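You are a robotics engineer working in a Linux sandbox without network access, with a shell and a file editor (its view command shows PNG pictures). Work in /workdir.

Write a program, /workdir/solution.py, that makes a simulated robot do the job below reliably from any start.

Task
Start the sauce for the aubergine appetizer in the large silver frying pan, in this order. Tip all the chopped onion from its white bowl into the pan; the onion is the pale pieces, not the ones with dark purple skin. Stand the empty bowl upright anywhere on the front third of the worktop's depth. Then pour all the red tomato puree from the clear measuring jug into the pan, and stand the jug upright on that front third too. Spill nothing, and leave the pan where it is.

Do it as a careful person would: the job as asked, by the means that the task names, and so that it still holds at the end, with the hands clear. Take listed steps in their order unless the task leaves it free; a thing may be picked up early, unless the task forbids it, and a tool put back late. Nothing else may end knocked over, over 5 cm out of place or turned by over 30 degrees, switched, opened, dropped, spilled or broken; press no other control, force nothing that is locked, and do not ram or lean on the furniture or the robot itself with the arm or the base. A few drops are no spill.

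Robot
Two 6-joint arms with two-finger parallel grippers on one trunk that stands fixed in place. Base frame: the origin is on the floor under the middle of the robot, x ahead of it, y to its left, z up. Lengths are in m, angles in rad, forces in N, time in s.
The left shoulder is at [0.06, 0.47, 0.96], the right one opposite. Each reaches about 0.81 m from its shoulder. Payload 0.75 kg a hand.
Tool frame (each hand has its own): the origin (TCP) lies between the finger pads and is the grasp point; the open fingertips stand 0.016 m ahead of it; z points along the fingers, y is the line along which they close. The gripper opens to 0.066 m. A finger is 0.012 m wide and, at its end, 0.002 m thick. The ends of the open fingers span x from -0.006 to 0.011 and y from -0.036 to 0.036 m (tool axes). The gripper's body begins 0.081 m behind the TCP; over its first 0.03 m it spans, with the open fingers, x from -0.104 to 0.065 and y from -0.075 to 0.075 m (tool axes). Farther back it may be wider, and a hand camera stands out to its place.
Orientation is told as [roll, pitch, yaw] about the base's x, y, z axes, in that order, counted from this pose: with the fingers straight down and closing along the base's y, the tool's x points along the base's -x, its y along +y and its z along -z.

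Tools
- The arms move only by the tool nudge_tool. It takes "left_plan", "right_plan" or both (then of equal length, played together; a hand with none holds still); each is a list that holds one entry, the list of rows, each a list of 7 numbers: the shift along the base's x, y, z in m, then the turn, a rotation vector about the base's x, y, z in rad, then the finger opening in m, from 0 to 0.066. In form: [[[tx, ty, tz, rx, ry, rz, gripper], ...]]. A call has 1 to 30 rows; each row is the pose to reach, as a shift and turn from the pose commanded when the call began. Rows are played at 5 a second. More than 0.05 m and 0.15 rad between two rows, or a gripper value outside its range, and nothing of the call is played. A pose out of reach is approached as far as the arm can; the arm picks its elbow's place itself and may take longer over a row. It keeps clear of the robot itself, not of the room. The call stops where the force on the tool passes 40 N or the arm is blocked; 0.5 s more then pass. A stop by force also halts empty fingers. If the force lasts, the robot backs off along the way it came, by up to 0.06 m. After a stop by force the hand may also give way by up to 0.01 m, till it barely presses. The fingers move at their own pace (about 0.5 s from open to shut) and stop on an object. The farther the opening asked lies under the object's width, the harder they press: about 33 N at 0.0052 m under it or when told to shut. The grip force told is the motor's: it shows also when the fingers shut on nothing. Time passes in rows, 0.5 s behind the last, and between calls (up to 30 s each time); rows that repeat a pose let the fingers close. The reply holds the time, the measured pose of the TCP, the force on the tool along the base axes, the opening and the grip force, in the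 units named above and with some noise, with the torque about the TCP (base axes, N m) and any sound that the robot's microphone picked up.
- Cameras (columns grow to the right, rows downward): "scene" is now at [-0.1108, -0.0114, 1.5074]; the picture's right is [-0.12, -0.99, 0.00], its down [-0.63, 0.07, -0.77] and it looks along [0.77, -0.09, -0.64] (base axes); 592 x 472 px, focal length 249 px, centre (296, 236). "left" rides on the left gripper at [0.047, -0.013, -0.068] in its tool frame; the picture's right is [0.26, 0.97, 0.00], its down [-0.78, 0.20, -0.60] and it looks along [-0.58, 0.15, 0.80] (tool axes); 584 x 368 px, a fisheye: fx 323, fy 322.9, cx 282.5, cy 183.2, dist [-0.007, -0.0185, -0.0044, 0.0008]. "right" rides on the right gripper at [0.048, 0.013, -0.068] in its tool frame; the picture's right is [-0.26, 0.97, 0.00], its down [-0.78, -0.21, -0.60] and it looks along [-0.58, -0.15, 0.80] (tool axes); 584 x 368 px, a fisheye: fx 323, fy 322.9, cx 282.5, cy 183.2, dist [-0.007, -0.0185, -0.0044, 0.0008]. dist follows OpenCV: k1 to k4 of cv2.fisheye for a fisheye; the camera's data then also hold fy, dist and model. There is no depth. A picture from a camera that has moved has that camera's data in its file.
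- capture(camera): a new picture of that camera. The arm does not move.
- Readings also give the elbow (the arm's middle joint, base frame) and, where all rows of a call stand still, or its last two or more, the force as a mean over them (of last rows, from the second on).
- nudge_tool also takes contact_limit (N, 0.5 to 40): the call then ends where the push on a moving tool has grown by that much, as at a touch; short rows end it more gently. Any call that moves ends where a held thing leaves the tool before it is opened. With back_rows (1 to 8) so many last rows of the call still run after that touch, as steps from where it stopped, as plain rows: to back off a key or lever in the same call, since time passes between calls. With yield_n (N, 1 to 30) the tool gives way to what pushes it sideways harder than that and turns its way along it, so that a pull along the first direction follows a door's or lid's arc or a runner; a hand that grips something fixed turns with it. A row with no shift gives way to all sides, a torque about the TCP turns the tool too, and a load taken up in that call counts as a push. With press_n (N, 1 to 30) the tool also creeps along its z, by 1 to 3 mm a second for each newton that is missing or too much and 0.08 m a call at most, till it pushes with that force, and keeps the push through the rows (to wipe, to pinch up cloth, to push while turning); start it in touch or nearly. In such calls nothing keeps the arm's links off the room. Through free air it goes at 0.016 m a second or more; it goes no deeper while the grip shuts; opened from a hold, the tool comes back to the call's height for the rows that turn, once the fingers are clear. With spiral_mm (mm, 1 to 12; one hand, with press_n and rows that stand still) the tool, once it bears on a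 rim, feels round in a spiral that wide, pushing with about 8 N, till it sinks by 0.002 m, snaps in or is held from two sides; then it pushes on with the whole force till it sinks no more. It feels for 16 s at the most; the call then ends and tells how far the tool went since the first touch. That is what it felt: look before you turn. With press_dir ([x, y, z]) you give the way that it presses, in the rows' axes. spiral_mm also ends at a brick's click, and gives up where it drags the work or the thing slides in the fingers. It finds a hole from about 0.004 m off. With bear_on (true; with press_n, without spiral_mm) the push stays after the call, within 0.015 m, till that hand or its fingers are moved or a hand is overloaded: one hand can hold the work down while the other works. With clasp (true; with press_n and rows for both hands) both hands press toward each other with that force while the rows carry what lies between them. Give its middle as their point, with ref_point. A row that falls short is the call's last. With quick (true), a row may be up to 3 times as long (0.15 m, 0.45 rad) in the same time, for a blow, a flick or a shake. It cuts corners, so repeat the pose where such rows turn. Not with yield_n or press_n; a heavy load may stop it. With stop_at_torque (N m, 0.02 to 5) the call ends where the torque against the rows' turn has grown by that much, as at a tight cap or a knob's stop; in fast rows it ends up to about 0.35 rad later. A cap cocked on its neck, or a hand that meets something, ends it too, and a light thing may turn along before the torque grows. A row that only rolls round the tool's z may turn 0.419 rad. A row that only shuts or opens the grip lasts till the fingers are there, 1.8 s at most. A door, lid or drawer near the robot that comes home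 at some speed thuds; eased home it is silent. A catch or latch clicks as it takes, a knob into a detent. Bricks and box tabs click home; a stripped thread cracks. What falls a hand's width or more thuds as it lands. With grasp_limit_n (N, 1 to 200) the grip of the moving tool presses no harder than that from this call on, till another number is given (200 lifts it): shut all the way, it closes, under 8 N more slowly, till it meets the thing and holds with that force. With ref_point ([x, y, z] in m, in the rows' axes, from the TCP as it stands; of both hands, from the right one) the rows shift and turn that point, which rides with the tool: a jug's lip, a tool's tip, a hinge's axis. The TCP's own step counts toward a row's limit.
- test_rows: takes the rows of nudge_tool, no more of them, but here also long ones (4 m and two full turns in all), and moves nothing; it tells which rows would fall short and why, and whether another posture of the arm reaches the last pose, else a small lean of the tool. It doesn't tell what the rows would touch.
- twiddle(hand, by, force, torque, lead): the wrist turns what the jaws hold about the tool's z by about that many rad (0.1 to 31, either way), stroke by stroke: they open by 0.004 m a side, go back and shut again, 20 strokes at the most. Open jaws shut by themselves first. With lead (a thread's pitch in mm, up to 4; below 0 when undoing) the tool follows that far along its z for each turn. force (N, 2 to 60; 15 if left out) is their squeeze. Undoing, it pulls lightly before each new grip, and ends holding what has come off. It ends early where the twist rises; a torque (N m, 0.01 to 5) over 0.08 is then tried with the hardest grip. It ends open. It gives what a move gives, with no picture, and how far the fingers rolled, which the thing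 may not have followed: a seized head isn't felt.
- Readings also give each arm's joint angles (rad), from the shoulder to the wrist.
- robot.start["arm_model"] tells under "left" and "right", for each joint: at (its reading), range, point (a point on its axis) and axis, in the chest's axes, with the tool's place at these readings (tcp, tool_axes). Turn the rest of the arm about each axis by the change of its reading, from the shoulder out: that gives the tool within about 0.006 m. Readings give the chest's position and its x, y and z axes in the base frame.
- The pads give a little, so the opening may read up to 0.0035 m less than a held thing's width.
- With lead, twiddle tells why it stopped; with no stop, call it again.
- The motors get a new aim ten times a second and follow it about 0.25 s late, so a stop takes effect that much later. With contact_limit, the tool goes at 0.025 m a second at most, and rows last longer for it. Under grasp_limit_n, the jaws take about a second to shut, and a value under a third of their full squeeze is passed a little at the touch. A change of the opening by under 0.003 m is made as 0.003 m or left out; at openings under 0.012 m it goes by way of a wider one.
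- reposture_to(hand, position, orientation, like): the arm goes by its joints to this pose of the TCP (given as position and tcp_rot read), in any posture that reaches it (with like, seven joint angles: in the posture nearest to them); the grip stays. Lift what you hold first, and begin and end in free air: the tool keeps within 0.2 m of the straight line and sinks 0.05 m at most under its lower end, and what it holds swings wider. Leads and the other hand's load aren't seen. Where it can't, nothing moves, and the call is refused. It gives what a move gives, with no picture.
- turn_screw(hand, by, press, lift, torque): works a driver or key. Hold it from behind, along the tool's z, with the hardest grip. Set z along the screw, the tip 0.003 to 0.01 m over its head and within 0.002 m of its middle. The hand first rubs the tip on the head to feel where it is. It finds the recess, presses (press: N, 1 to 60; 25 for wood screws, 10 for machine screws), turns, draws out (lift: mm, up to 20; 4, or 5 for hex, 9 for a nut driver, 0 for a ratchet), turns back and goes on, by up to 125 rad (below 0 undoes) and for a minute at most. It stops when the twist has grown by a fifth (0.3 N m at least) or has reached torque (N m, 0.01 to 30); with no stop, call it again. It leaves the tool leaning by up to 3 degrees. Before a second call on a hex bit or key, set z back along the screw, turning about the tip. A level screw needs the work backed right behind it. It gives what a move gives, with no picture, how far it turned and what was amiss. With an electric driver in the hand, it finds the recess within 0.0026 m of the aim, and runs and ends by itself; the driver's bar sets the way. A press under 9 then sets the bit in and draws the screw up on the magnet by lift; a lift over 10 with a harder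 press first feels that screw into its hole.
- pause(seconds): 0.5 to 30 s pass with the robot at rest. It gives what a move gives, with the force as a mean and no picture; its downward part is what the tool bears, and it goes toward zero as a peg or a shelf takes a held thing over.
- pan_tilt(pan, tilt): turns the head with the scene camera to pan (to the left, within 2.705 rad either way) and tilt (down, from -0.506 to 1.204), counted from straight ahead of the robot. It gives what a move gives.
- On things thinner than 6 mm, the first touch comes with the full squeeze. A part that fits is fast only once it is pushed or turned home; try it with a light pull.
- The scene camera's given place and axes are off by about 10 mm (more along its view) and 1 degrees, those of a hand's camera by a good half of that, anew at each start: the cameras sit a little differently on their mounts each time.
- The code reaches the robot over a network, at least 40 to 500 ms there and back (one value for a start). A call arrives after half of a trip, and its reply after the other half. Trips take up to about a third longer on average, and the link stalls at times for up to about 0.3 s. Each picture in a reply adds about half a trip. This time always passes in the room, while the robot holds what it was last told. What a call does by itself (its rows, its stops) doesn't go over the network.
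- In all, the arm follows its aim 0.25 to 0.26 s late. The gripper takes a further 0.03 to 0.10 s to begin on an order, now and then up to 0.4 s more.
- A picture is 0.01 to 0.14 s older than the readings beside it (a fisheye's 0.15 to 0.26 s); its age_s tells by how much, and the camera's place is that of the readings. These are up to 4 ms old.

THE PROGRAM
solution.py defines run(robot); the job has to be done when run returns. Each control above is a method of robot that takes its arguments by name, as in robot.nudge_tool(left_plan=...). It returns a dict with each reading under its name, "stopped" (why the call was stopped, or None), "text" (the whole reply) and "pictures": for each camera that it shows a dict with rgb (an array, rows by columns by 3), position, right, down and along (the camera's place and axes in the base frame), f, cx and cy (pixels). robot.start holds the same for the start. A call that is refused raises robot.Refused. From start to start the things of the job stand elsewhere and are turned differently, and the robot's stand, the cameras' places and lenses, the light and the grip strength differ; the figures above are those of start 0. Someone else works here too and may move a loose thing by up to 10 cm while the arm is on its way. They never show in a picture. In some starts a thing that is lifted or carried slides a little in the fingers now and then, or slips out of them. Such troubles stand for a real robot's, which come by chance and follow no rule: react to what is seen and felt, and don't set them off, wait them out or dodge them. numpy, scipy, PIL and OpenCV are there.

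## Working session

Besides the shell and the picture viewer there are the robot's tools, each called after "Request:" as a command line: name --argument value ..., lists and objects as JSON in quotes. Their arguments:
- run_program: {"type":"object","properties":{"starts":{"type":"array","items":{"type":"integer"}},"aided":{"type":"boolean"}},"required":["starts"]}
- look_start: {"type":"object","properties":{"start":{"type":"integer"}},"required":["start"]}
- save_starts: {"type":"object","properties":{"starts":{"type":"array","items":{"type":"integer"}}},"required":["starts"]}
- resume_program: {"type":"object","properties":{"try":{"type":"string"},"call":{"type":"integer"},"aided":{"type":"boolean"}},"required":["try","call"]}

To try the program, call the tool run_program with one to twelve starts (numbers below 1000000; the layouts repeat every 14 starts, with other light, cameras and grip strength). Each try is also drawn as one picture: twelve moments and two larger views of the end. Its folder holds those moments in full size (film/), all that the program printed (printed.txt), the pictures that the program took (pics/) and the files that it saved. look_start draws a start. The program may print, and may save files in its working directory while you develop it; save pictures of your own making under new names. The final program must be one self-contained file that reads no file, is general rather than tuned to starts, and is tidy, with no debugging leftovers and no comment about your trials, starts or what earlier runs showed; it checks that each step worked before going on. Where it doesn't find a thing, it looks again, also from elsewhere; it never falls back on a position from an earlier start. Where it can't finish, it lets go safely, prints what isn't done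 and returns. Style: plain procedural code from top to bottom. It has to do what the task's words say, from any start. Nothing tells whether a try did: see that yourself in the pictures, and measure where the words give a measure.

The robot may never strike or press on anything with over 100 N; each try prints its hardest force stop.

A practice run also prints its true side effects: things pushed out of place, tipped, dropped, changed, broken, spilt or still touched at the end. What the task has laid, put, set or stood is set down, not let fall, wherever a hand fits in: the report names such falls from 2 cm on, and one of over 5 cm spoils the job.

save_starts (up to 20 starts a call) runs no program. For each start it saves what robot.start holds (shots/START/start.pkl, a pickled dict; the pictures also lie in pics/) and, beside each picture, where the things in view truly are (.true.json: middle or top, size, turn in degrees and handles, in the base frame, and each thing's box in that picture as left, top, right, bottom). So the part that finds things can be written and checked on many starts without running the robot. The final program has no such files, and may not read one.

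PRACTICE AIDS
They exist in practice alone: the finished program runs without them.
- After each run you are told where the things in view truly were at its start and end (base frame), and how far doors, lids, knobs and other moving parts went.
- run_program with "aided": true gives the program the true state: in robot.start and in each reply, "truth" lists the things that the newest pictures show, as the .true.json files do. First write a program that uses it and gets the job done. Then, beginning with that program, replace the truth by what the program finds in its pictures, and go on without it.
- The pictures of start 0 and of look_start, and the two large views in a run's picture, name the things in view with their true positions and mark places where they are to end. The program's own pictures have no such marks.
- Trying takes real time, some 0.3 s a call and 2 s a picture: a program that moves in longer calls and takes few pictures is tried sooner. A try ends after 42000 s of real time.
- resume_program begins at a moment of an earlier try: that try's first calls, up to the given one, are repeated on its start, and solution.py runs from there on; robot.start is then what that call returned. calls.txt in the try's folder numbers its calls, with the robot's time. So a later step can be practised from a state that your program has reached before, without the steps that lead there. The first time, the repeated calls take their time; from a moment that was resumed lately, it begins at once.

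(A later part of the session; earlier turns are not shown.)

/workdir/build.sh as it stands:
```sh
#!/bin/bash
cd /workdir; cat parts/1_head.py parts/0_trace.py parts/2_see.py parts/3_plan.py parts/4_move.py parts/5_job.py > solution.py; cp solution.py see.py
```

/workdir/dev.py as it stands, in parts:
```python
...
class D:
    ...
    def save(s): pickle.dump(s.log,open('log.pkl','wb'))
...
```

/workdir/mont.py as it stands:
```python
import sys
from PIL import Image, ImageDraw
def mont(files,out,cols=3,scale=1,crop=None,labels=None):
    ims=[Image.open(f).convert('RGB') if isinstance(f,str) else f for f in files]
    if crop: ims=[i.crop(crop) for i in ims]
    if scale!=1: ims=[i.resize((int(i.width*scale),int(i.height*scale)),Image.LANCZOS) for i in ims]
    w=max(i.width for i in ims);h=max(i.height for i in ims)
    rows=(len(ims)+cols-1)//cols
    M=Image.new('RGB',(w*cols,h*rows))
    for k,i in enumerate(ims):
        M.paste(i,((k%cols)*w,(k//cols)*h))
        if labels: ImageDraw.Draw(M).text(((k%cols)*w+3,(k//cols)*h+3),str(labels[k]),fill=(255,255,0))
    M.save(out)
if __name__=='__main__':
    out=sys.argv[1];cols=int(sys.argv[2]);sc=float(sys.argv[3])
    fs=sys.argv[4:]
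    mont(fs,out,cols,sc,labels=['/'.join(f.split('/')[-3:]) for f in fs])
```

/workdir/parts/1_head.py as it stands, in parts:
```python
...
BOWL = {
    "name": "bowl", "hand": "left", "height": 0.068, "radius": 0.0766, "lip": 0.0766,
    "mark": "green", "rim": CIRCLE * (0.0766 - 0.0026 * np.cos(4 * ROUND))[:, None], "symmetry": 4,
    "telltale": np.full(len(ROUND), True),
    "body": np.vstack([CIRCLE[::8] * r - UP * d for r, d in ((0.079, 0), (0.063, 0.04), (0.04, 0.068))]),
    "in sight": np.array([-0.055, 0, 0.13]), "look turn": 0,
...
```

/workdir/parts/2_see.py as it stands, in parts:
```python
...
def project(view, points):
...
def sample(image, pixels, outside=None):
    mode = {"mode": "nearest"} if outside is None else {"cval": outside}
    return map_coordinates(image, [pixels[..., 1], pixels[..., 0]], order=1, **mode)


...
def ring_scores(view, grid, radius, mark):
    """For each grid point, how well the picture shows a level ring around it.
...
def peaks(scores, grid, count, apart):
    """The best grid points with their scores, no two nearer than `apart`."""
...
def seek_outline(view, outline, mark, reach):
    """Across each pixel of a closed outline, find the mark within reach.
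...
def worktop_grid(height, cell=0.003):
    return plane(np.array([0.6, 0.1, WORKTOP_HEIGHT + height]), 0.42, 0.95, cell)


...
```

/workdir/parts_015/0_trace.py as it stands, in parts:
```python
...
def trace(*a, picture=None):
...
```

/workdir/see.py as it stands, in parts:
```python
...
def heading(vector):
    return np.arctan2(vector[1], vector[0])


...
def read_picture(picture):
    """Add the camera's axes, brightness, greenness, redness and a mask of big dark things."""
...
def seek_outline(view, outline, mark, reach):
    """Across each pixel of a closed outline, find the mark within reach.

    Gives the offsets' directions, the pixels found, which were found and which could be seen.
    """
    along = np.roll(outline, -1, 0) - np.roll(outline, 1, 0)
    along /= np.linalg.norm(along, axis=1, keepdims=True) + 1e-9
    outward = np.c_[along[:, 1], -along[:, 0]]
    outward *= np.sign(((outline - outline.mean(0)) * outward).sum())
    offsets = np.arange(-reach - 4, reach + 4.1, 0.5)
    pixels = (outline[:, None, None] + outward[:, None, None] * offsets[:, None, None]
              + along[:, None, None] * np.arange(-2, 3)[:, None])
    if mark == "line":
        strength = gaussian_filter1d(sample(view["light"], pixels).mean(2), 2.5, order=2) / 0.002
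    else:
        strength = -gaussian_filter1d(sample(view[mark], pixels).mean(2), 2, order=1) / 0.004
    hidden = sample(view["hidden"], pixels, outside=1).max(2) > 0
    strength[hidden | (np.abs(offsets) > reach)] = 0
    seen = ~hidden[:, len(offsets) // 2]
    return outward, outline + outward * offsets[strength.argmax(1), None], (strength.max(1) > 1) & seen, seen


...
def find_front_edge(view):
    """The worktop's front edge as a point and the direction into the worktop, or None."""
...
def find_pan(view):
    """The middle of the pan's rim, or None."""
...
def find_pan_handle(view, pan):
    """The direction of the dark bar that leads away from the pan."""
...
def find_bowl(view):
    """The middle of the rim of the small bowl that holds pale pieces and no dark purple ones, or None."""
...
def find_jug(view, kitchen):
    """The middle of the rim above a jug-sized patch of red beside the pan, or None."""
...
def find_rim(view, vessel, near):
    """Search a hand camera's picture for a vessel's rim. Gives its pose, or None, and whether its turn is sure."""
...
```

View /workdir/v/m1.png

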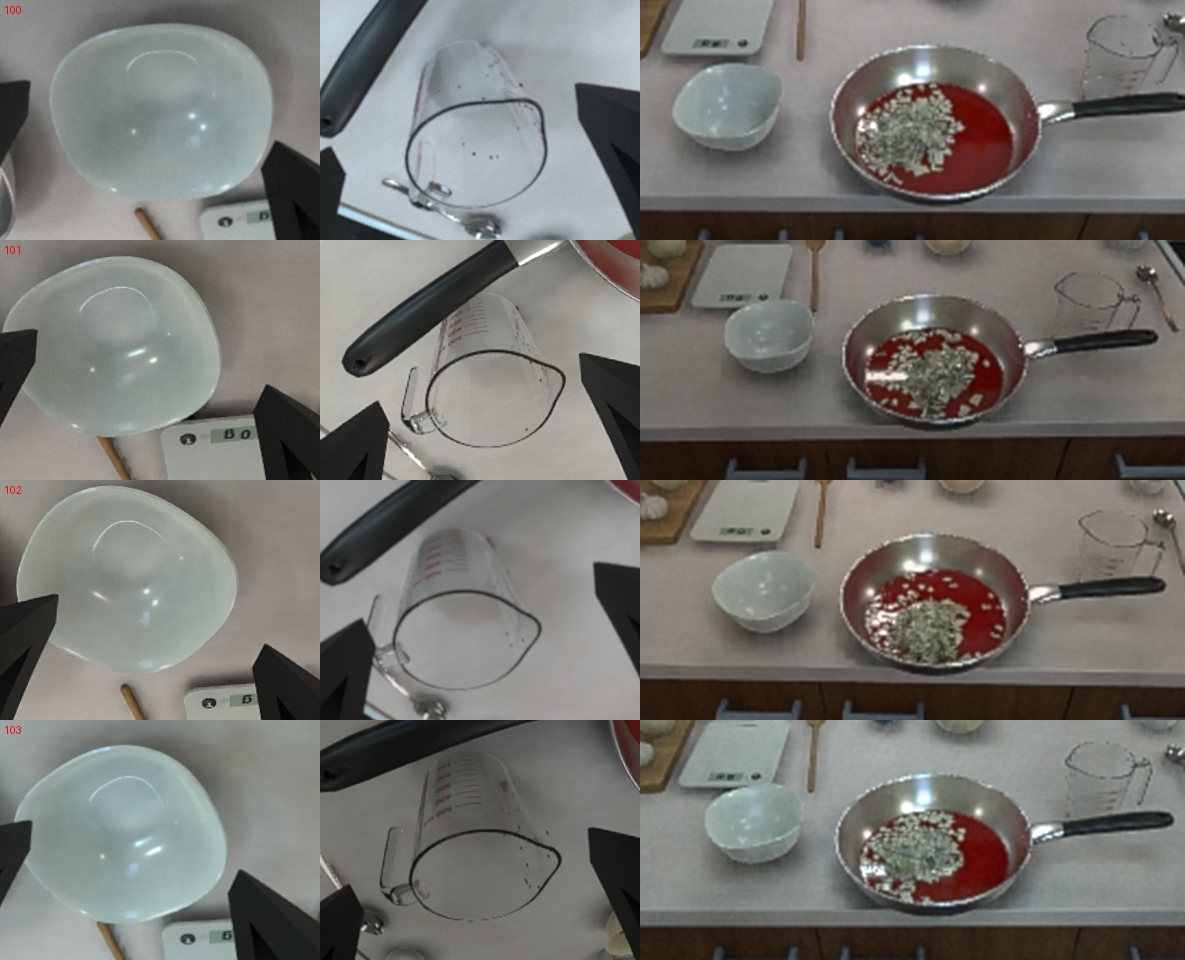

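View /workdir/v/m2.png

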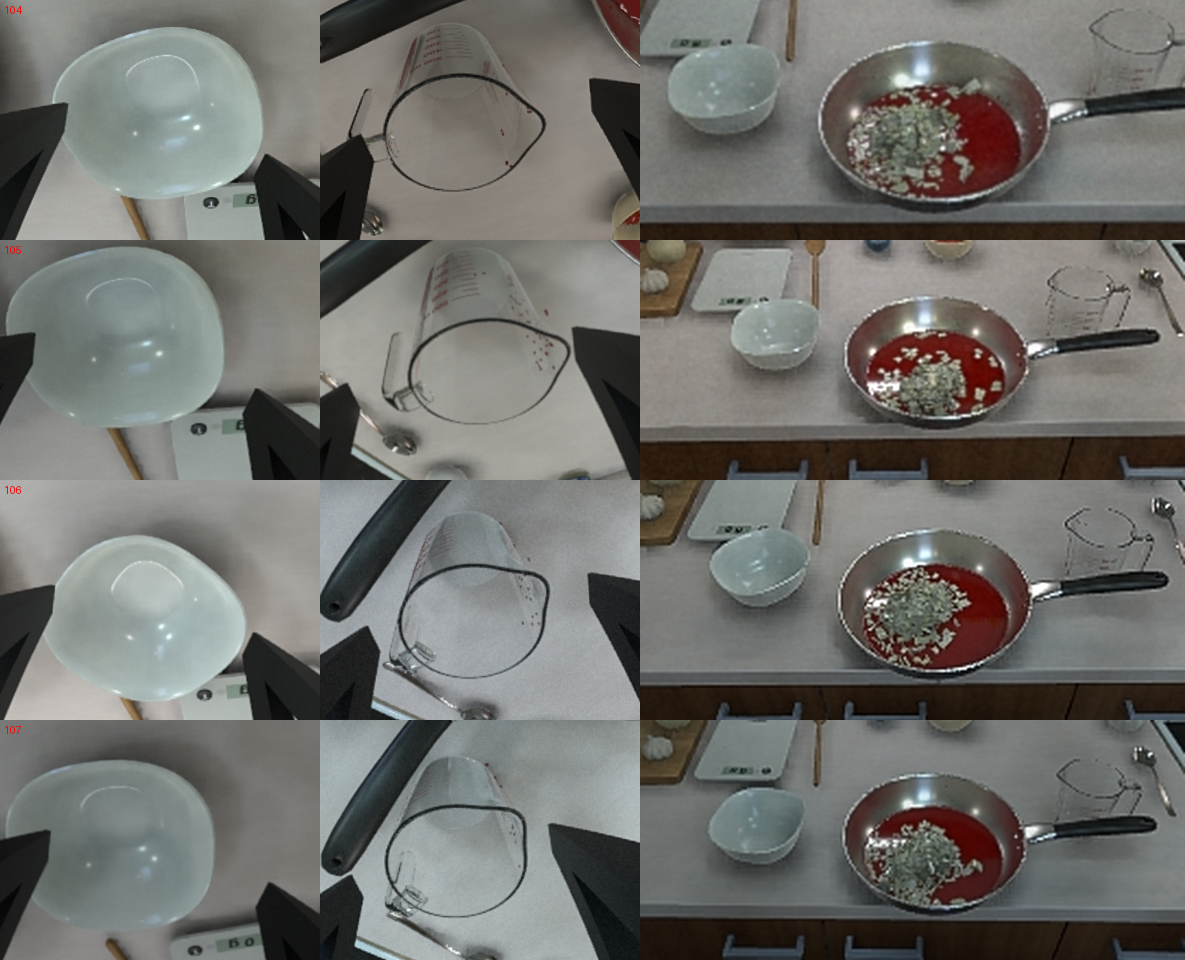

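View /workdir/v/m3.png

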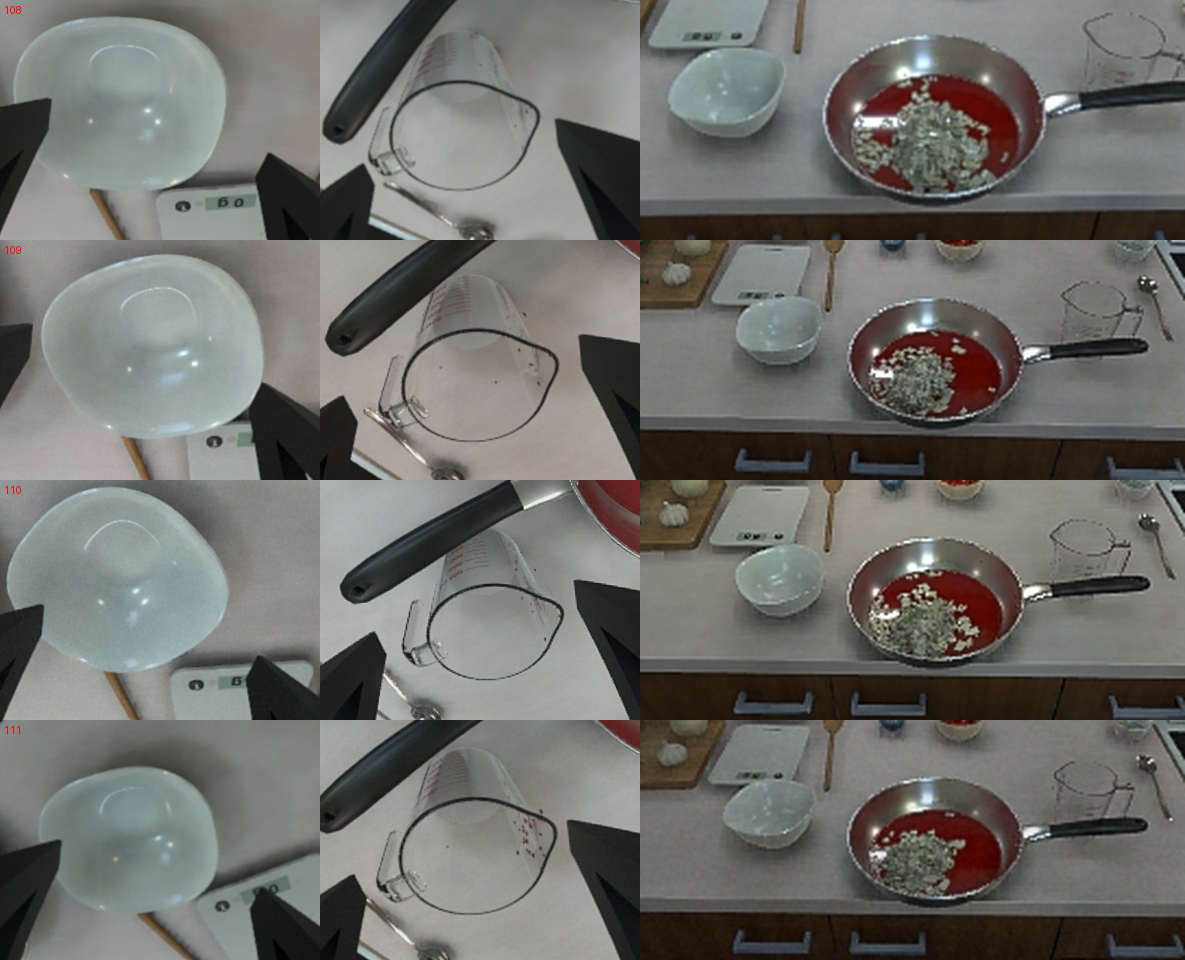

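```bash
cd /workdir; grep -hv "^[0-9]* [0-9.]* s [a-z_]*$" runs/016_*/calls.txt | head; cat runs/016_start111/printed.txt; for n in 111 109 101 104; do echo $n; ls runs/016_start$n/pics | grep png | tr '\n' ' '; echo; done; python3 mont.py v/m.png 3 0.66 $(ls runs/016_start111/pics/*_left.png)
```

```text
Done: the bowl and the jug are emptied into the pan and stand on the front third.
111
000_left.png 000_right.png 000_scene.png 002_left.png 005_right.png 007_scene.png 009_left.png 012_left.png 015_left.png 016_scene.png 021_left.png 033_scene.png 068_left.png 070_left.png 074_left.png 078_scene.png 080_right.png 086_right.png 102_scene.png 131_right.png 135_scene.png 137_scene.png 
109
000_left.png 000_right.png 000_scene.png 002_left.png 004_left.png 007_left.png 010_right.png 012_scene.png 014_left.png 015_scene.png 021_left.png 033_scene.png 062_left.png 066_scene.png 068_right.png 072_right.png 085_scene.png 112_right.png 115_scene.png 117_scene.png 
101
000_left.png 000_right.png 000_scene.png 002_left.png 005_right.png 007_scene.png 009_left.png 013_left.png 014_scene.png 021_left.png 032_scene.png 063_left.png 067_scene.png 069_right.png 072_right.png 075_right.png 088_scene.png 114_right.png 117_right.png 121_scene.png 123_scene.png 
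104
000_left.png 000_right.png 000_scene.png 002_left.png 005_right.png 007_scene.png 009_left.png 010_scene.png 014_left.png 028_scene.png 058_left.png 062_scene.png 064_right.png 069_right.png 073_right.png 078_right.png 091_scene.png 120_right.png 123_scene.png 125_scene.png 
```

View /workdir/runs/016_start111/film.png

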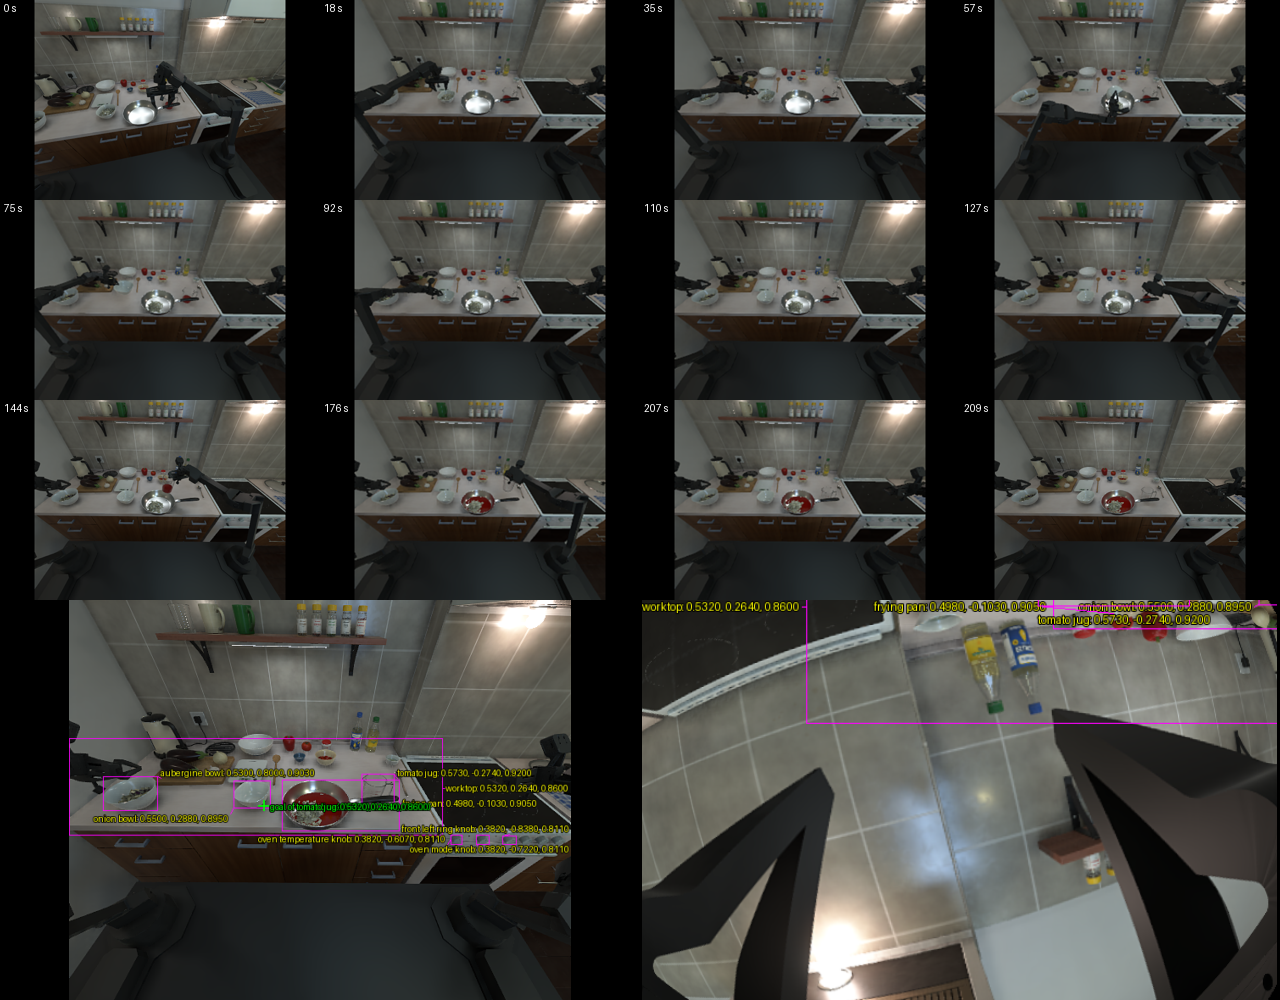

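View /workdir/v/m.png

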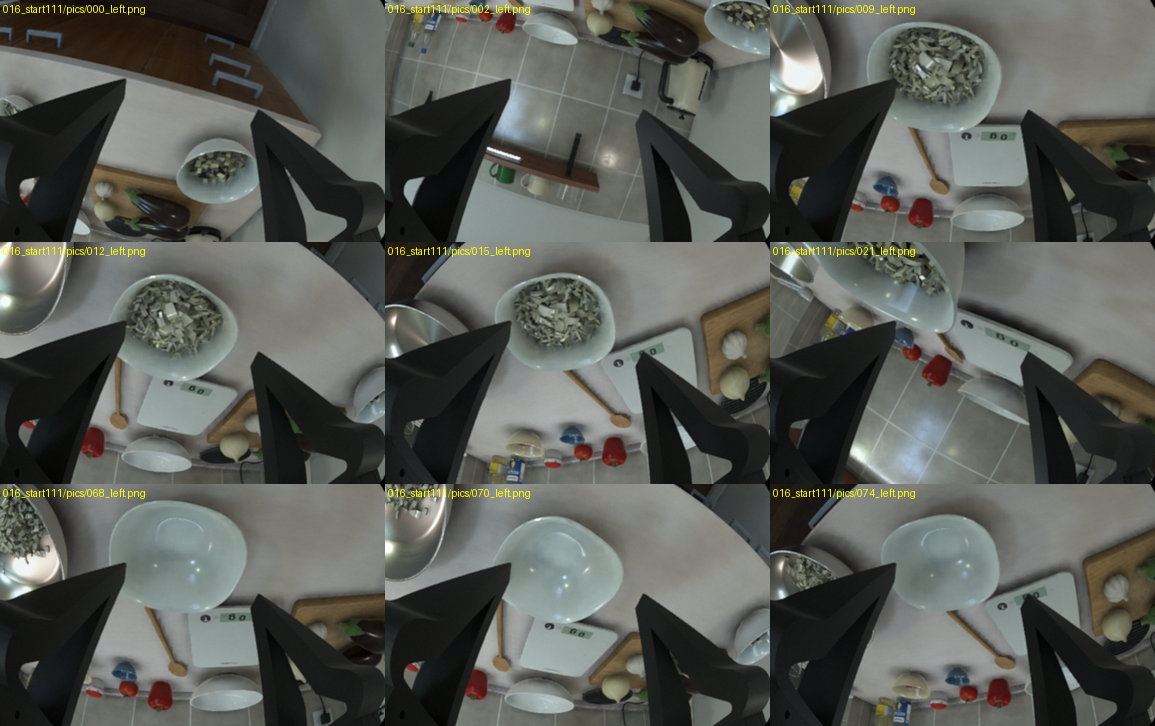

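```bash
cd /workdir; ./build.sh; cp solution_016.py solution.py; cat > t40.py <<'E'
import sys,glob,json,re
import numpy as np
from PIL import Image
import see as s
s.trace=lambda *a,**k: print('   ',*[np.round(x,3) if isinstance(x,(np.ndarray,float)) else x for x in a])
def load(f):
    p=json.load(open(f[:-4]+'.json')); p['rgb']=np.array(Image.open(f).convert('RGB')); return s.read_picture(p)
if __name__=='__main__':
  for n in ('009','012','015','068','070','074'):
    v=load('runs/016_start111/pics/%s_left.png'%n)
    print(n); r=s.find_rim(v,s.BOWL,np.array([0.555,0.284,0.928])); print('   ',r[0] is not None,r[1])
E
python3 t40.py; ls shots | wc -l; ls t*.py | tr '\n' ' '
```

```text
009
    rim [0.565 0.286 0.927] [  1.288  -0.961 -14.17 ] 89 105 0.742
    True False
012
    rim [0.566 0.289 0.929] [ 1.747 -1.255 75.88 ] 86 105 0.717
    True False
015
    rim [0.565 0.284 0.928] [  0.906  -0.868 -15.023] 98 107 0.817
    True True
068
    rim [0.559 0.29  0.928] [  1.691  -1.323 -17.397] 91 108 0.758
    True True
070
    rim [0.559 0.293 0.928] [ 2.247 -1.56  73.301] 89 105 0.742
    True False
074
    rim [0.558 0.288 0.928] [ 1.139 -0.901 72.129] 103 107 0.858
    True True
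14
t1.py t10.py t11.py t12.py t13.py t14.py t15.py t16.py t17.py t18.py t19.py t2.py t20.py t21.py t22.py t23.py t24.py t25.py t26.py t27.py t3.py t4.py t40.py t5.py t6.py t7.py t8.py t9.py 
```

```bash
cd /workdir; python3 - <<'E'
import glob,re
for kind in ('bowl','jug'):
    rows=[]
    for d in sorted(glob.glob('runs/01[45]_*')):
        out=[]
        for l in open(d+'/trace.txt'):
            m=re.match(r'   \. rim \[([^\]]*)\] \[[^\]]*\] (\d+) (\d+) ([\d.]+)',l)
            if m and (float(m[1].split(',')[1])>0)==(kind=='bowl'): out.append('%s/%s'%(m[2],m[3]))
        print(kind,d[5:],*out)
E
```

```text
bowl 014_start17 95/103 97/106
bowl 014_start21 68/77 100/109 87/88 102/108
bowl 014_start32 98/98 108/108
bowl 014_start34 85/86 105/107 114/120
bowl 014_start37 100/103 106/107 104/106
bowl 015_start14 105/105 103/105
bowl 015_start28 106/107 109/109
bowl 015_start29 104/104 105/105
bowl 015_start30 107/108 98/98 110/110 120/120
bowl 015_start31 99/106 101/107
bowl 015_start33 90/92 112/120 106/107
bowl 015_start35 87/97 99/109 93/95
bowl 015_start36 105/108 110/110
bowl 015_start38 110/114 104/106 106/109
bowl 015_start39 100/106 105/111
bowl 015_start40 105/107 97/98
bowl 015_start41 92/101 98/107
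jug 014_start17 120/120 120/120
jug 014_start21 105/105 120/120 120/120 102/102 120/120 102/102 120/120 103/103 120/120
jug 014_start32 115/115 120/120 120/120
jug 014_start34 110/110 120/120 120/120
jug 014_start37 110/110 120/120 120/120 112/112 120/120 112/112 120/120 112/112 120/120
jug 015_start14 119/120 120/120
jug 015_start28 104/105 120/120 118/120 108/109 119/120 101/103 120/120
jug 015_start29 120/120 120/120
jug 015_start30 120/120 120/120
jug 015_start31 120/120 120/120
jug 015_start33 104/105 116/120 113/113 120/120
jug 015_start35 120/120 115/120
jug 015_start36 120/120 120/120
jug 015_start38 120/120 120/120 120/120 120/120
jug 015_start39 112/112 120/120 114/114 120/120
jug 015_start40 120/120 120/120
jug 015_start41 119/120 117/120
```

```bash
cd /workdir; cat > t41.py <<'E'
from t40 import *
rec=[]
s.trace=lambda *a,**k: rec.append(a)
B={100:(.459,.237),101:(.567,.223),102:(.514,.268),103:(.58,.273),104:(.556,.26),105:(.618,.218),106:(.501,.284),107:(.462,.236),108:(.489,.282),109:(.565,.27),110:(.535,.265),111:(.557,.284)}
for n,b in B.items():
    out=[]
    for f in sorted(glob.glob('runs/016_start%d/pics/*_left.png'%n)):
        v=load(f)
        if v['along'][2]>-0.6 or '000_' in f or v['position'][2]<1.05: continue
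        rec.clear(); r=s.find_rim(v,s.BOWL,np.array([*b,0.928]))
        a=rec[-1]
        pose=r[0]
        c=np.nan
        if pose is not None:
            g=[s.sample(v['green'],s.project(v,s.BOWL['rim']*k@pose[1].T+pose[0])) for k in (0.93,1.07)]
            c=np.median(g[0]-g[1])
        out.append('%s:%d/%d(%.3f)'%(f[-12:-9],a[3],a[4],c))
    print(n,*out,flush=True)
E
python3 t41.py
```

```text
100 012:103/103(0.088) 060:114/115(0.082)
101 009:80/86(0.072) 013:99/108(0.069) 063:101/105(0.081)
102 010:102/103(0.071) 060:106/106(0.088)
103 010:110/110(0.065) 060:109/109(0.078)
104 009:105/110(0.071) 058:101/110(0.076)
105 014:98/113(0.065) 069:102/108(0.078)
106 010:98/102(0.073) 057:99/100(0.067)
107 009:102/102(0.083) 055:103/103(0.085)
108 010:98/103(0.070) 059:103/105(0.080)
109 014:106/113(0.064) 062:105/113(0.069)
110 009:111/111(0.083) 058:110/110(0.093)
111 009:89/105(0.062) 012:86/105(0.062) 015:98/107(0.068) 068:91/108(0.071) 070:89/105(0.068) 074:103/107(0.072)
```

```bash
cd /workdir; cat > t42.py <<'E'
from t40 import *
import cv2
s.trace=lambda *a,**k: None
ims=[]
for f,b in (('runs/016_start111/pics/009_left.png',(.557,.284)),('runs/016_start111/pics/012_left.png',(.557,.284)),('runs/016_start105/pics/014_left.png',(.618,.218))):
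    v=load(f); pose,_=s.find_rim(v,s.BOWL,np.array([*b,0.928]))
    px=s.project(v,s.BOWL['rim']@pose[1].T+pose[0])
    outw,t,found,seen=s.seek_outline(v,px,'green',3)
    miss=((px-t)*outw).sum(1)
    print(found.sum(),seen.sum(),(found&(abs(miss)<1.5)).sum(),(found&(abs(miss)<2.1)).sum())
    g=np.clip((v['green']-np.median(v['green']))*1500+100,0,255).astype(np.uint8)
    for base in (v['rgb'],np.dstack([g]*3)):
        im=cv2.resize(np.ascontiguousarray(base),None,fx=2,fy=2)
        for p,fo,se,m in zip(px,found,seen,miss):
            cv2.circle(im,(int(p[0]*2),int(p[1]*2)),2,(0,0,255) if not se else (255,0,0) if not fo else (255,160,0) if abs(m)>=1.5 else (0,255,0),-1)
        ims.append(im[40:460,270:730])
Image.fromarray(np.vstack([np.hstack(ims[0::2]),np.hstack(ims[1::2])])).save('v/m.png')
E
python3 t42.py
```

```text
89 105 89 89
86 105 86 86
99 113 98 99
```

View /workdir/v/m.png

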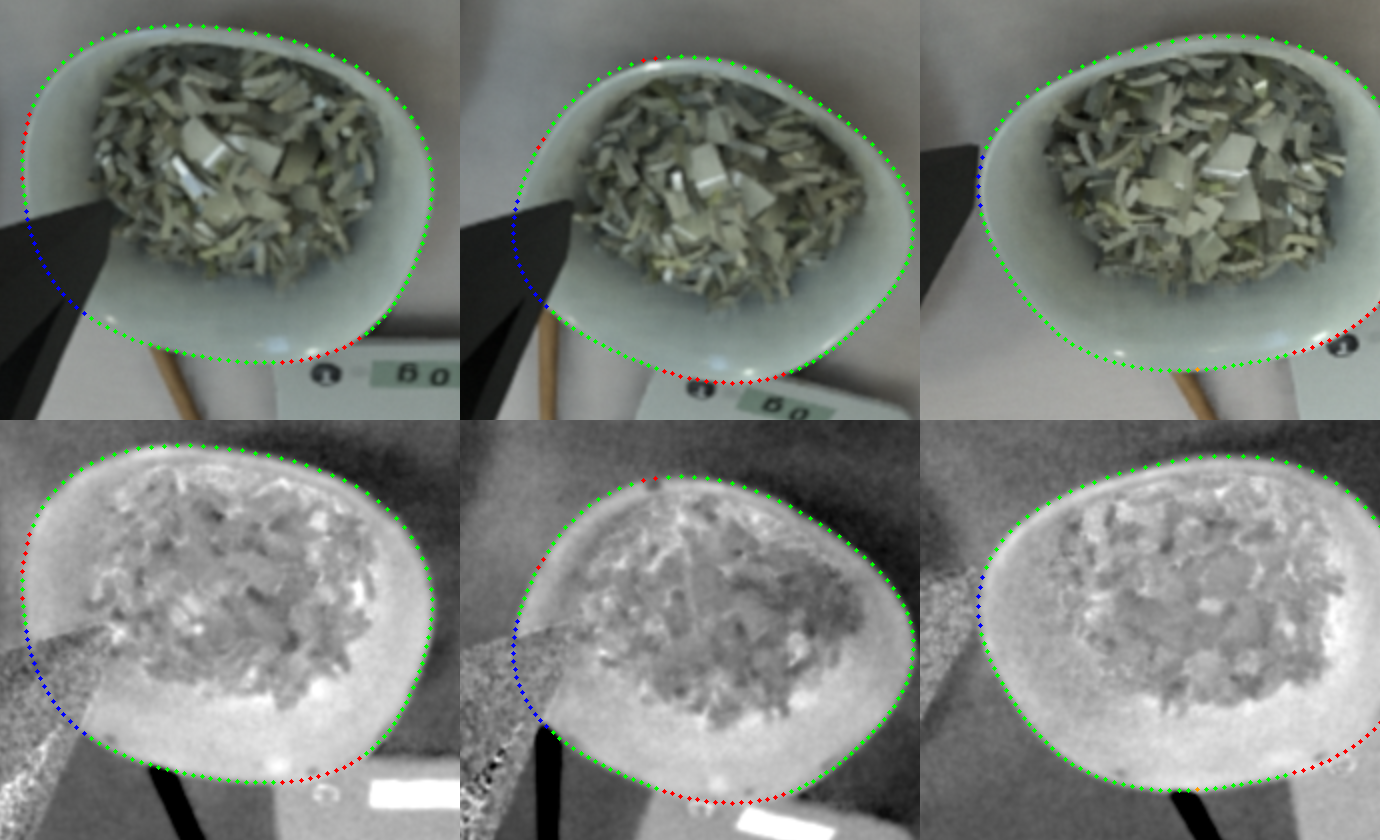

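Request:
save_starts --starts '[500,501,502,503,504,505,506,507,508,509,510,511,512,513,514,515,516,517,518,519]'

```text
shots/500: start.pkl, pics/000_scene.true.json, pics/000_right.true.json, pics/000_left.true.json
shots/501: start.pkl, pics/000_scene.true.json, pics/000_right.true.json, pics/000_left.true.json
shots/502: start.pkl, pics/000_scene.true.json, pics/000_right.true.json, pics/000_left.true.json
shots/503: start.pkl, pics/000_scene.true.json, pics/000_right.true.json, pics/000_left.true.json
shots/504: start.pkl, pics/000_scene.true.json, pics/000_right.true.json, pics/000_left.true.json
shots/505: start.pkl, pics/000_scene.true.json, pics/000_right.true.json, pics/000_left.true.json
shots/506: start.pkl, pics/000_scene.true.json, pics/000_right.true.json, pics/000_left.true.json
shots/507: start.pkl, pics/000_scene.true.json, pics/000_right.true.json, pics/000_left.true.json
shots/508: start.pkl, pics/000_scene.true.json, pics/000_right.true.json, pics/000_left.true.json
shots/509: start.pkl, pics/000_scene.true.json, pics/000_right.true.json, pics/000_left.true.json
shots/510: start.pkl, pics/000_scene.true.json, pics/000_right.true.json, pics/000_left.true.json
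shots/511: start.pkl, pics/000_scene.true.json, pics/000_right.true.json, pics/000_left.true.json
shots/512: start.pkl, pics/000_scene.true.json, pics/000_right.true.json, pics/000_left.true.json
shots/513: start.pkl, pics/000_scene.true.json, pics/000_right.true.json, pics/000_left.true.json
shots/514: start.pkl, pics/000_scene.true.json, pics/000_right.true.json, pics/000_left.true.json
shots/515: start.pkl, pics/000_scene.true.json, pics/000_right.true.json, pics/000_left.true.json
shots/516: start.pkl, pics/000_scene.true.json, pics/000_right.true.json, pics/000_left.true.json
shots/517: start.pkl, pics/000_scene.true.json, pics/000_right.true.json, pics/000_left.true.json
shots/518: start.pkl, pics/000_scene.true.json, pics/000_right.true.json, pics/000_left.true.json
shots/519: start.pkl, pics/000_scene.true.json, pics/000_right.true.json, pics/000_left.true.json
```

```bash
cd /workdir; nproc; cat > t43.py <<'E'
import sys,glob,json,re,types
import numpy as np,cv2
from PIL import Image
from multiprocessing import Pool
src=open('see.py').read()
def variant(th):
    m=types.ModuleType('v'); exec(src.replace('order=1) / 0.004','order=1) / %g'%th),m.__dict__); return m
B={101:(.567,.223),104:(.556,.26),105:(.618,.218),106:(.501,.284),109:(.565,.27),111:(.557,.284)}
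F=[(101,'013'),(104,'058'),(105,'014'),(106,'010'),(109,'014'),(111,'009'),(111,'012'),(111,'068')]
def job(a):
    th,(n,k)=a; s=variant(th); rec=[]; s.trace=lambda *a,**k: rec.append(a)
    f='runs/016_start%d/pics/%s_left.png'%(n,k); p=json.load(open(f[:-4]+'.json')); rgb=np.array(Image.open(f).convert('RGB')).astype(np.float32)
    near=np.array([*B[n],0.928]); out=[]; rng=np.random.default_rng(0); ref=None
    for blur,sat,noise in ((0,1,0),(1.2,1,0),(0,0.7,0),(1.2,0.7,0),(0,1,5),(0.8,0.8,4)):
        x=cv2.GaussianBlur(rgb,(0,0),blur) if blur else rgb
        x=x.mean(2,keepdims=True)*(1-sat)+sat*x+rng.normal(0,1,x.shape)*noise
        v=s.read_picture(dict(p,rgb=np.clip(x+.5,0,255).astype(np.uint8)))
        s.find_rim(v,s.BOWL,near); r=rec[-1]
        if ref is None: ref=r[1]
        out.append('%.2f(%2.0f)'%(r[3]/max(r[4],1),1000*np.linalg.norm(r[1]-ref)))
    out.append('| false')
    for noise in (0,5):
      v=s.read_picture(dict(p,rgb=np.clip(rgb+rng.normal(0,1,rgb.shape)*noise+.5,0,255).astype(np.uint8)))
      for sh in ((0,0.22,0),(0.2,0.1,0)):
        s.find_rim(v,s.BOWL,near+sh); r=rec[-1]
        out.append('%d/%d(%3.0f)'%(r[3],r[4],1000*np.linalg.norm(r[1]-ref)))
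    return '%g %d %s '%(th,n,k)+' '.join(out)
if __name__=='__main__':
    with Pool(4) as P:
        for l in P.imap(job,[(th,f) for th in (0.004,0.0025) for f in F]): print(l,flush=True)
E
OMP_NUM_THREADS=1 python3 t43.py
```

```text
2
0.004 101 013 0.92( 0) 0.91( 0) 0.90( 1) 0.89( 0) 0.89( 1) 0.76( 1) | false 25/71(261) 49/76(240) 30/74(215) 45/104(218)
0.004 104 058 0.92( 0) 0.91( 0) 0.89( 0) 0.83( 0) 0.90( 1) 0.74( 0) | false 25/67(235) 41/77(135) 27/78(211) 45/91(208)
0.004 105 014 0.87( 0) 0.85( 1) 0.82( 0) 0.67( 0) 0.81( 1) 0.66( 2) | false 19/63(212) 37/72(147) 35/69(269) 47/84(281)
0.004 106 010 0.96( 0) 0.89( 1) 0.89( 0) 0.80( 0) 0.89( 1) 0.78( 0) | false 24/78(224) 45/82(166) 23/88(204) 45/79(156)
0.004 109 014 0.94( 0) 0.92( 0) 0.92( 0) 0.78( 0) 0.87( 0) 0.77( 0) | false 18/70(255) 40/80(183) 27/72(203) 48/82(197)
0.004 111 009 0.85( 0) 0.79( 0) 0.70( 0) 0.57( 1) 0.74( 2) 0.60( 1) | false 14/66(303) 49/90(144) 27/90(210) 47/80(121)
0.004 111 012 0.82( 0) 0.77( 0) 0.66( 0) 0.51( 1) 0.71( 0) 0.68( 1) | false 33/33(267) 64/120(157) 32/89(295) 66/120(125)
0.004 111 068 0.84( 0) 0.79( 0) 0.71( 0) 0.59( 0) 0.74( 1) 0.67( 0) | false 19/76(259) 49/82(119) 27/83(204) 55/120(228)
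0.0025 101 013 0.97( 0) 0.96( 1) 0.93( 1) 0.90( 1) 0.91( 2) 0.59(19) | false 25/80(247) 51/93(177) 45/91(237) 51/100(215)
0.0025 104 058 0.97( 0) 0.95( 1) 0.94( 0) 0.92( 0) 0.90( 0) 0.75( 1) | false 22/71(264) 49/87(182) 39/90(220) 52/87(191)
0.0025 105 014 0.93( 0) 0.90( 0) 0.89( 0) 0.88( 0) 0.83( 0) 0.70( 1) | false 23/67(211) 34/85(116) 41/97(123) 58/88(274)
0.0025 106 010 0.97( 0) 0.96( 0) 0.97( 0) 0.94( 0) 0.90( 1) 0.83( 0) | false 25/78(223) 51/82(149) 36/94(209) 51/75(147)
0.0025 109 014 0.98( 0) 0.96( 0) 0.96( 0) 0.93( 0) 0.87( 0) 0.79( 1) | false 24/73(249) 38/80(178) 36/83(207) 46/83(218)
0.0025 111 009 0.91( 0) 0.89( 0) 0.86( 0) 0.82( 0) 0.75( 1) 0.70( 1) | false 21/70(286) 51/81(119) 46/97(213) 65/120(178)
0.0025 111 012 0.90( 0) 0.84( 0) 0.84( 0) 0.81( 0) 0.73( 3) 0.72( 1) | false 25/98( 91) 66/120(134) 54/120(339) 70/120(145)
0.0025 111 068 0.95( 0) 0.92( 0) 0.90( 0) 0.81( 1) 0.81( 1) 0.69( 1) | false 24/74(244) 46/79(125) 46/89(218) 67/120(215)
```

```bash
cd /workdir; cat > t44.py <<'E'
import sys,glob,json,pickle
import numpy as np
from multiprocessing import Pool
import see as s
def job(d):
    rec=[]; s.trace=lambda *a,**k: rec.append(a)
    st=pickle.load(open(d+'/start.pkl','rb')); T=json.load(open(d+'/pics/000_scene.true.json'))
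    T={t['name']:t for t in (T if isinstance(T,list) else T['things'])}
    v=s.read_picture(st['pictures']['scene'])
    e=s.find_front_edge(v); p=s.find_pan(v); out=[d[6:]]
    pan=np.array(T['frying pan']['centre'])+[0,0.1025,0]
    out.append('edge '+('None' if e is None else '%3.0f %3.0f'%(1000*(e[0][0]-pan[0]+0.093),np.degrees(s.heading(e[1])))))
    out.append('pan '+('None' if p is None else str(((p-pan)[:2]*1000).round()))+' %d/%d'%tuple(rec[-1][2:4]))
    rec.clear(); b=s.find_bowl(v)
    out.append('bowl '+('None' if b is None else str(((b-T['onion bowl']['centre'])[:2]*1000).round()))+' n%d '%len(rec)+str(np.round(rec[-1][2:],2)))
    if e is not None and p is not None:
        k={'edge':e[0],'inward':e[1],'pan':p,'handle':s.find_pan_handle(v,p)}; out.append('h%.0f'%np.degrees(s.heading(k['handle'])))
        j=s.find_jug(v,k); out.append('jug '+('None' if j is None or 'tomato jug' not in T else str(((j-T['tomato jug']['centre'])[:2]*1000).round()))+' %.2f'%rec[-1][2])
    return ' '.join(out)
if __name__=='__main__':
    with Pool(2) as P:
        for l in P.imap(job,sys.argv[1:]): print(l,flush=True)
E
OMP_NUM_THREADS=1 python3 t44.py shots/5??
```

```text
500 edge -17   0 pan [-8. -3.] 87/120 bowl [-12.  -1.] n1 [ 0.41 -0.17  0.2  -0.08 -0.04 -0.53] h-90 jug [-9.  2.] 0.19
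501 edge  -7   1 pan [-15.   2.] 54/120 bowl [ 386. -295.] n3 [ 0.33  0.05  0.08 -0.12 -0.01 -0.08] h-87 jug [-33.  61.] 0.08
502 edge   8  -1 pan [-3.  1.] 77/120 bowl [11.  1.] n1 [ 0.38 -0.07  0.13 -0.07 -0.04 -0.33] h72 jug [-33.   1.] 0.21
503 edge  23   0 pan [30.  2.] 82/120 bowl [22.  6.] n1 [ 0.34 -0.12  0.15 -0.08 -0.02 -0.34] h45 jug [26.  2.] 0.19
504 edge   3  -1 pan [-10. -10.] 83/120 bowl [11. -4.] n1 [ 0.44 -0.29  0.08 -0.08 -0.03 -0.45] h18 jug [-40.  17.] 0.13
505 edge  13   0 pan [21.  5.] 75/120 bowl [17.  8.] n1 [ 0.41 -0.19  0.44 -0.09 -0.04 -1.43] h-90 jug [-29.   3.] 0.19
506 edge  -7   0 pan [-13.  19.] 80/120 bowl [-6. 17.] n1 [ 0.49 -0.26  0.12 -0.1  -0.06 -0.48] h-87 jug [-8. 31.] 0.20
507 edge   3  -1 pan [ 6. -2.] 86/120 bowl [6. 1.] n1 [ 0.43 -0.19  0.12 -0.1  -0.04 -0.44] h-90 jug [-1.  6.] 0.20
508 edge   3   1 pan [-5.  9.] 66/120 bowl [5. 7.] n1 [ 0.42 -0.19  0.2  -0.07 -0.03 -0.64] h-87 jug [ 6. 29.] 0.12
509 edge -12   0 pan [284. 783.] 47/87 bowl [-16.  11.] n1 [ 0.45 -0.22  0.15 -0.08 -0.03 -0.56] h21 jug [-42.  44.] 0.16
510 edge   3   1 pan [ -7. -10.] 71/120 bowl [ -1. -12.] n1 [ 0.41 -0.59  0.56 -0.06 -0.03 -1.63] h-87 jug [-45. -17.] 0.14
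511 edge   3   1 pan [13.  2.] 73/120 bowl [0. 3.] n2 [ 0.42 -0.29  0.11 -0.08 -0.04 -0.49] h-57 jug [-20.  29.] 0.13
512 edge  -2  -1 pan [  4. -11.] 89/120 bowl [12. -9.] n2 [ 0.4  -0.21  0.2  -0.09 -0.04 -0.65] h-90 jug [ 1. -2.] 0.19
513 edge -12   1 pan [-1. -4.] 87/120 bowl [-15.  -6.] n1 [ 0.47 -0.25  0.16 -0.1  -0.04 -0.55] h-87 jug [ 6. 10.] 0.19
514 edge  -7   0 pan [-13.  12.] 76/120 bowl [-9. 14.] n1 [ 0.4  -0.21  0.13 -0.08 -0.03 -0.5 ] h-87 jug [-47.  14.] 0.20
515 edge -27   2 pan [-34.  -4.] 73/120 bowl [-40. -13.] n1 [ 0.34 -0.88  0.53 -0.08 -0.02 -1.67] h-84 jug [-64.  14.] 0.18
516 edge -12   1 pan [-21. -12.] 70/120 bowl [-16. -14.] n1 [ 0.44 -0.24  0.5  -0.08 -0.04 -1.56] h-87 jug [19. 32.] 0.15
517 edge  -2   0 pan [ 8. -1.] 89/120 bowl [-5.  0.] n1 [ 0.45 -0.2   0.17 -0.09 -0.04 -0.47] h-60 jug [8. 0.] 0.14
518 edge   8  -1 pan [-4. 12.] 66/120 bowl [11. 11.] n2 [ 0.32 -0.06  0.34 -0.08 -0.05 -1.06] h-87 jug [-48.  15.] 0.09
519 edge   8   0 pan [-2. 12.] 79/120 bowl [ 2. 11.] n1 [ 0.39 -0.36  0.52 -0.08 -0.04 -1.5 ] h60 jug [ 4. 14.] 0.16
```

```bash
cd /workdir; python3 mont.py v/m.png 2 1.0 shots/501/pics/000_scene.png shots/509/pics/000_scene.png; cat > t45.py <<'E'
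from t40 import *
from multiprocessing import Pool
def job(d):
    rec=[]; s.trace=lambda *a,**k: rec.append(a)
    fs=[f for f in sorted(glob.glob(d+'/pics/*_scene.png')) if '000_' not in f]
    out=[d[5:]]
    v=load(fs[0]); g=s.worktop_grid(s.PAN_HEIGHT); pk=s.peaks(s.ring_scores(v,g,s.PAN_RADIUS,'dark'),g,2,0.1)
    p=s.find_pan(v); out.append('pan %.2f/%.2f %d/%d'%(pk[0][1],pk[1][1],*rec[-1][2:4]))
    rec.clear(); b=s.find_bowl(v); out.append('bowl n%d '%len(rec)+str(np.round(rec[-1][2:],2)))
    e=s.find_front_edge(v); k={'edge':e[0],'inward':e[1],'pan':p,'handle':s.find_pan_handle(v,p)}; out.append('h%.0f'%np.degrees(s.heading(k['handle'])))
    s.find_jug(v,k); out.append('jug %.2f |'%rec[-1][2])
    for f in fs[-2:-1]:
        v=load(f); pk=s.peaks(s.ring_scores(v,g,s.PAN_RADIUS,'dark'),g,2,0.1); s.find_pan(v); out.append('end pan %.2f/%.2f %d/%d'%(pk[0][1],pk[1][1],*rec[-1][2:4]))
    return ' '.join(out)
if __name__=='__main__':
    with Pool(2) as P:
        for l in P.imap(job,sys.argv[1:]): print(l,flush=True)
E
OMP_NUM_THREADS=1 python3 t45.py runs/01[456]_*
```

```text
014_start17 pan 0.40/0.27 76/120 bowl n1 [ 0.43 -0.27  0.14 -0.09 -0.02 -0.56] h-87 jug 0.19 | end pan 0.45/0.25 111/120
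014_start21 pan 0.30/0.29 94/120 bowl n2 [ 0.35 -0.14  0.11 -0.08 -0.04 -0.41] h-90 jug 0.19 | end pan 0.40/0.29 103/120
014_start32 pan 0.34/0.24 89/120 bowl n1 [ 0.46 -0.23  0.17 -0.08 -0.04 -0.59] h-90 jug 0.23 | end pan 0.57/0.24 113/120
014_start34 pan 0.33/0.27 87/120 bowl n2 [ 0.38 -0.21  0.1  -0.08 -0.04 -0.34] h-90 jug 0.20 | end pan 0.55/0.28 111/120
014_start37 pan 0.25/0.24 100/120 bowl n1 [ 0.48 -0.18  0.12 -0.07 -0.04 -0.42] h-87 jug 0.22 | end pan 0.40/0.25 120/120
015_start14 pan 0.33/0.28 75/120 bowl n1 [ 0.47 -0.26  0.1  -0.09 -0.04 -0.45] h-87 jug 0.19 | end pan 0.44/0.29 104/120
015_start28 pan 0.34/0.29 87/120 bowl n1 [ 0.42 -0.28  0.12 -0.09 -0.04 -0.55] h-90 jug 0.18 | end pan 0.60/0.29 110/120
015_start29 pan 0.36/0.25 90/120 bowl n1 [ 0.45 -0.15  0.15 -0.1  -0.06 -0.45] h-90 jug 0.19 | end pan 0.61/0.26 110/120
015_start30 pan 0.36/0.24 89/120 bowl n1 [ 0.51 -0.3   0.11 -0.08 -0.03 -0.48] h-90 jug 0.21 | end pan 0.62/0.28 120/120
015_start31 pan 0.37/0.29 75/120 bowl n1 [ 0.45 -0.23  0.12 -0.09 -0.03 -0.48] h-87 jug 0.19 | end pan 0.50/0.27 114/120
015_start33 pan 0.39/0.27 91/120 bowl n2 [ 0.38 -0.15  0.14 -0.07 -0.03 -0.46] h-90 jug 0.19 | end pan 0.56/0.26 111/120
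015_start35 pan 0.41/0.25 96/120 bowl n1 [ 0.39 -0.25  0.15 -0.09 -0.04 -0.6 ] h-90 jug 0.20 | end pan 0.58/0.27 108/120
015_start36 pan 0.33/0.25 86/120 bowl n1 [ 0.44 -0.24  0.13 -0.09 -0.04 -0.39] h-90 jug 0.20 | end pan 0.65/0.25 117/120
015_start38 pan 0.39/0.26 80/120 bowl n1 [ 0.5  -0.22  0.1  -0.09 -0.03 -0.41] h-87 jug 0.21 | end pan 0.46/0.26 115/120
015_start39 pan 0.34/0.25 89/120 bowl n1 [ 0.43 -0.25  0.11 -0.09 -0.05 -0.39] h-90 jug 0.19 | end pan 0.58/0.25 114/120
015_start40 pan 0.32/0.26 79/120 bowl n1 [ 0.48 -0.32  0.14 -0.08 -0.04 -0.56] h-87 jug 0.18 | end pan 0.57/0.26 119/120
015_start41 pan 0.36/0.23 74/120 bowl n1 [ 0.4  -0.25  0.18 -0.09 -0.05 -0.57] h-87 jug 0.18 | end pan 0.46/0.23 108/120
016_start100 pan 0.44/0.24 101/120 bowl n1 [ 0.5  -0.2   0.1  -0.09 -0.05 -0.38] h-90 jug 0.21 | end pan 0.62/0.24 116/120
016_start101 pan 0.29/0.28 91/120 bowl n2 [ 0.4  -0.15  0.11 -0.09 -0.04 -0.37] h-90 jug 0.22 | end pan 0.42/0.28 114/120
016_start102 pan 0.31/0.25 78/120 bowl n1 [ 0.49 -0.24  0.15 -0.08 -0.04 -0.55] h-87 jug 0.20 | end pan 0.54/0.27 112/120
016_start103 pan 0.31/0.27 87/120 bowl n1 [ 0.4  -0.2   0.11 -0.09 -0.05 -0.38] h-90 jug 0.18 | end pan 0.49/0.28 109/120
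016_start104 pan 0.33/0.23 90/120 bowl n1 [ 0.45 -0.35  0.11 -0.1  -0.04 -0.53] h-90 jug 0.19 | end pan 0.55/0.24 110/120
016_start105 pan 0.36/0.27 76/120 bowl n1 [ 0.4  -0.2   0.14 -0.1  -0.03 -0.52] h-84 jug 0.19 | end pan 0.40/0.26 106/120
016_start106 pan 0.35/0.25 91/120 bowl n1 [ 0.47 -0.25  0.13 -0.1  -0.04 -0.48] h-90 jug 0.20 | end pan 0.61/0.25 117/120
016_start107 pan 0.35/0.25 84/120 bowl n1 [ 0.5  -0.21  0.12 -0.08 -0.04 -0.41] h-87 jug 0.19 | end pan 0.54/0.25 105/120
016_start108 pan 0.43/0.25 81/120 bowl n1 [ 0.47 -0.26  0.14 -0.08 -0.03 -0.53] h-87 jug 0.18 | end pan 0.45/0.25 78/120
016_start109 pan 0.33/0.24 82/120 bowl n1 [ 0.43 -0.24  0.13 -0.09 -0.03 -0.47] h-87 jug 0.18 | end pan 0.57/0.25 116/120
016_start110 pan 0.29/0.26 78/120 bowl n1 [ 0.45 -0.31  0.13 -0.1  -0.04 -0.53] h-87 jug 0.19 | end pan 0.49/0.26 103/120
016_start111 pan 0.30/0.27 79/120 bowl n1 [ 0.42 -0.27  0.14 -0.08 -0.03 -0.51] h-87 jug 0.18 | end pan 0.53/0.26 108/120
```

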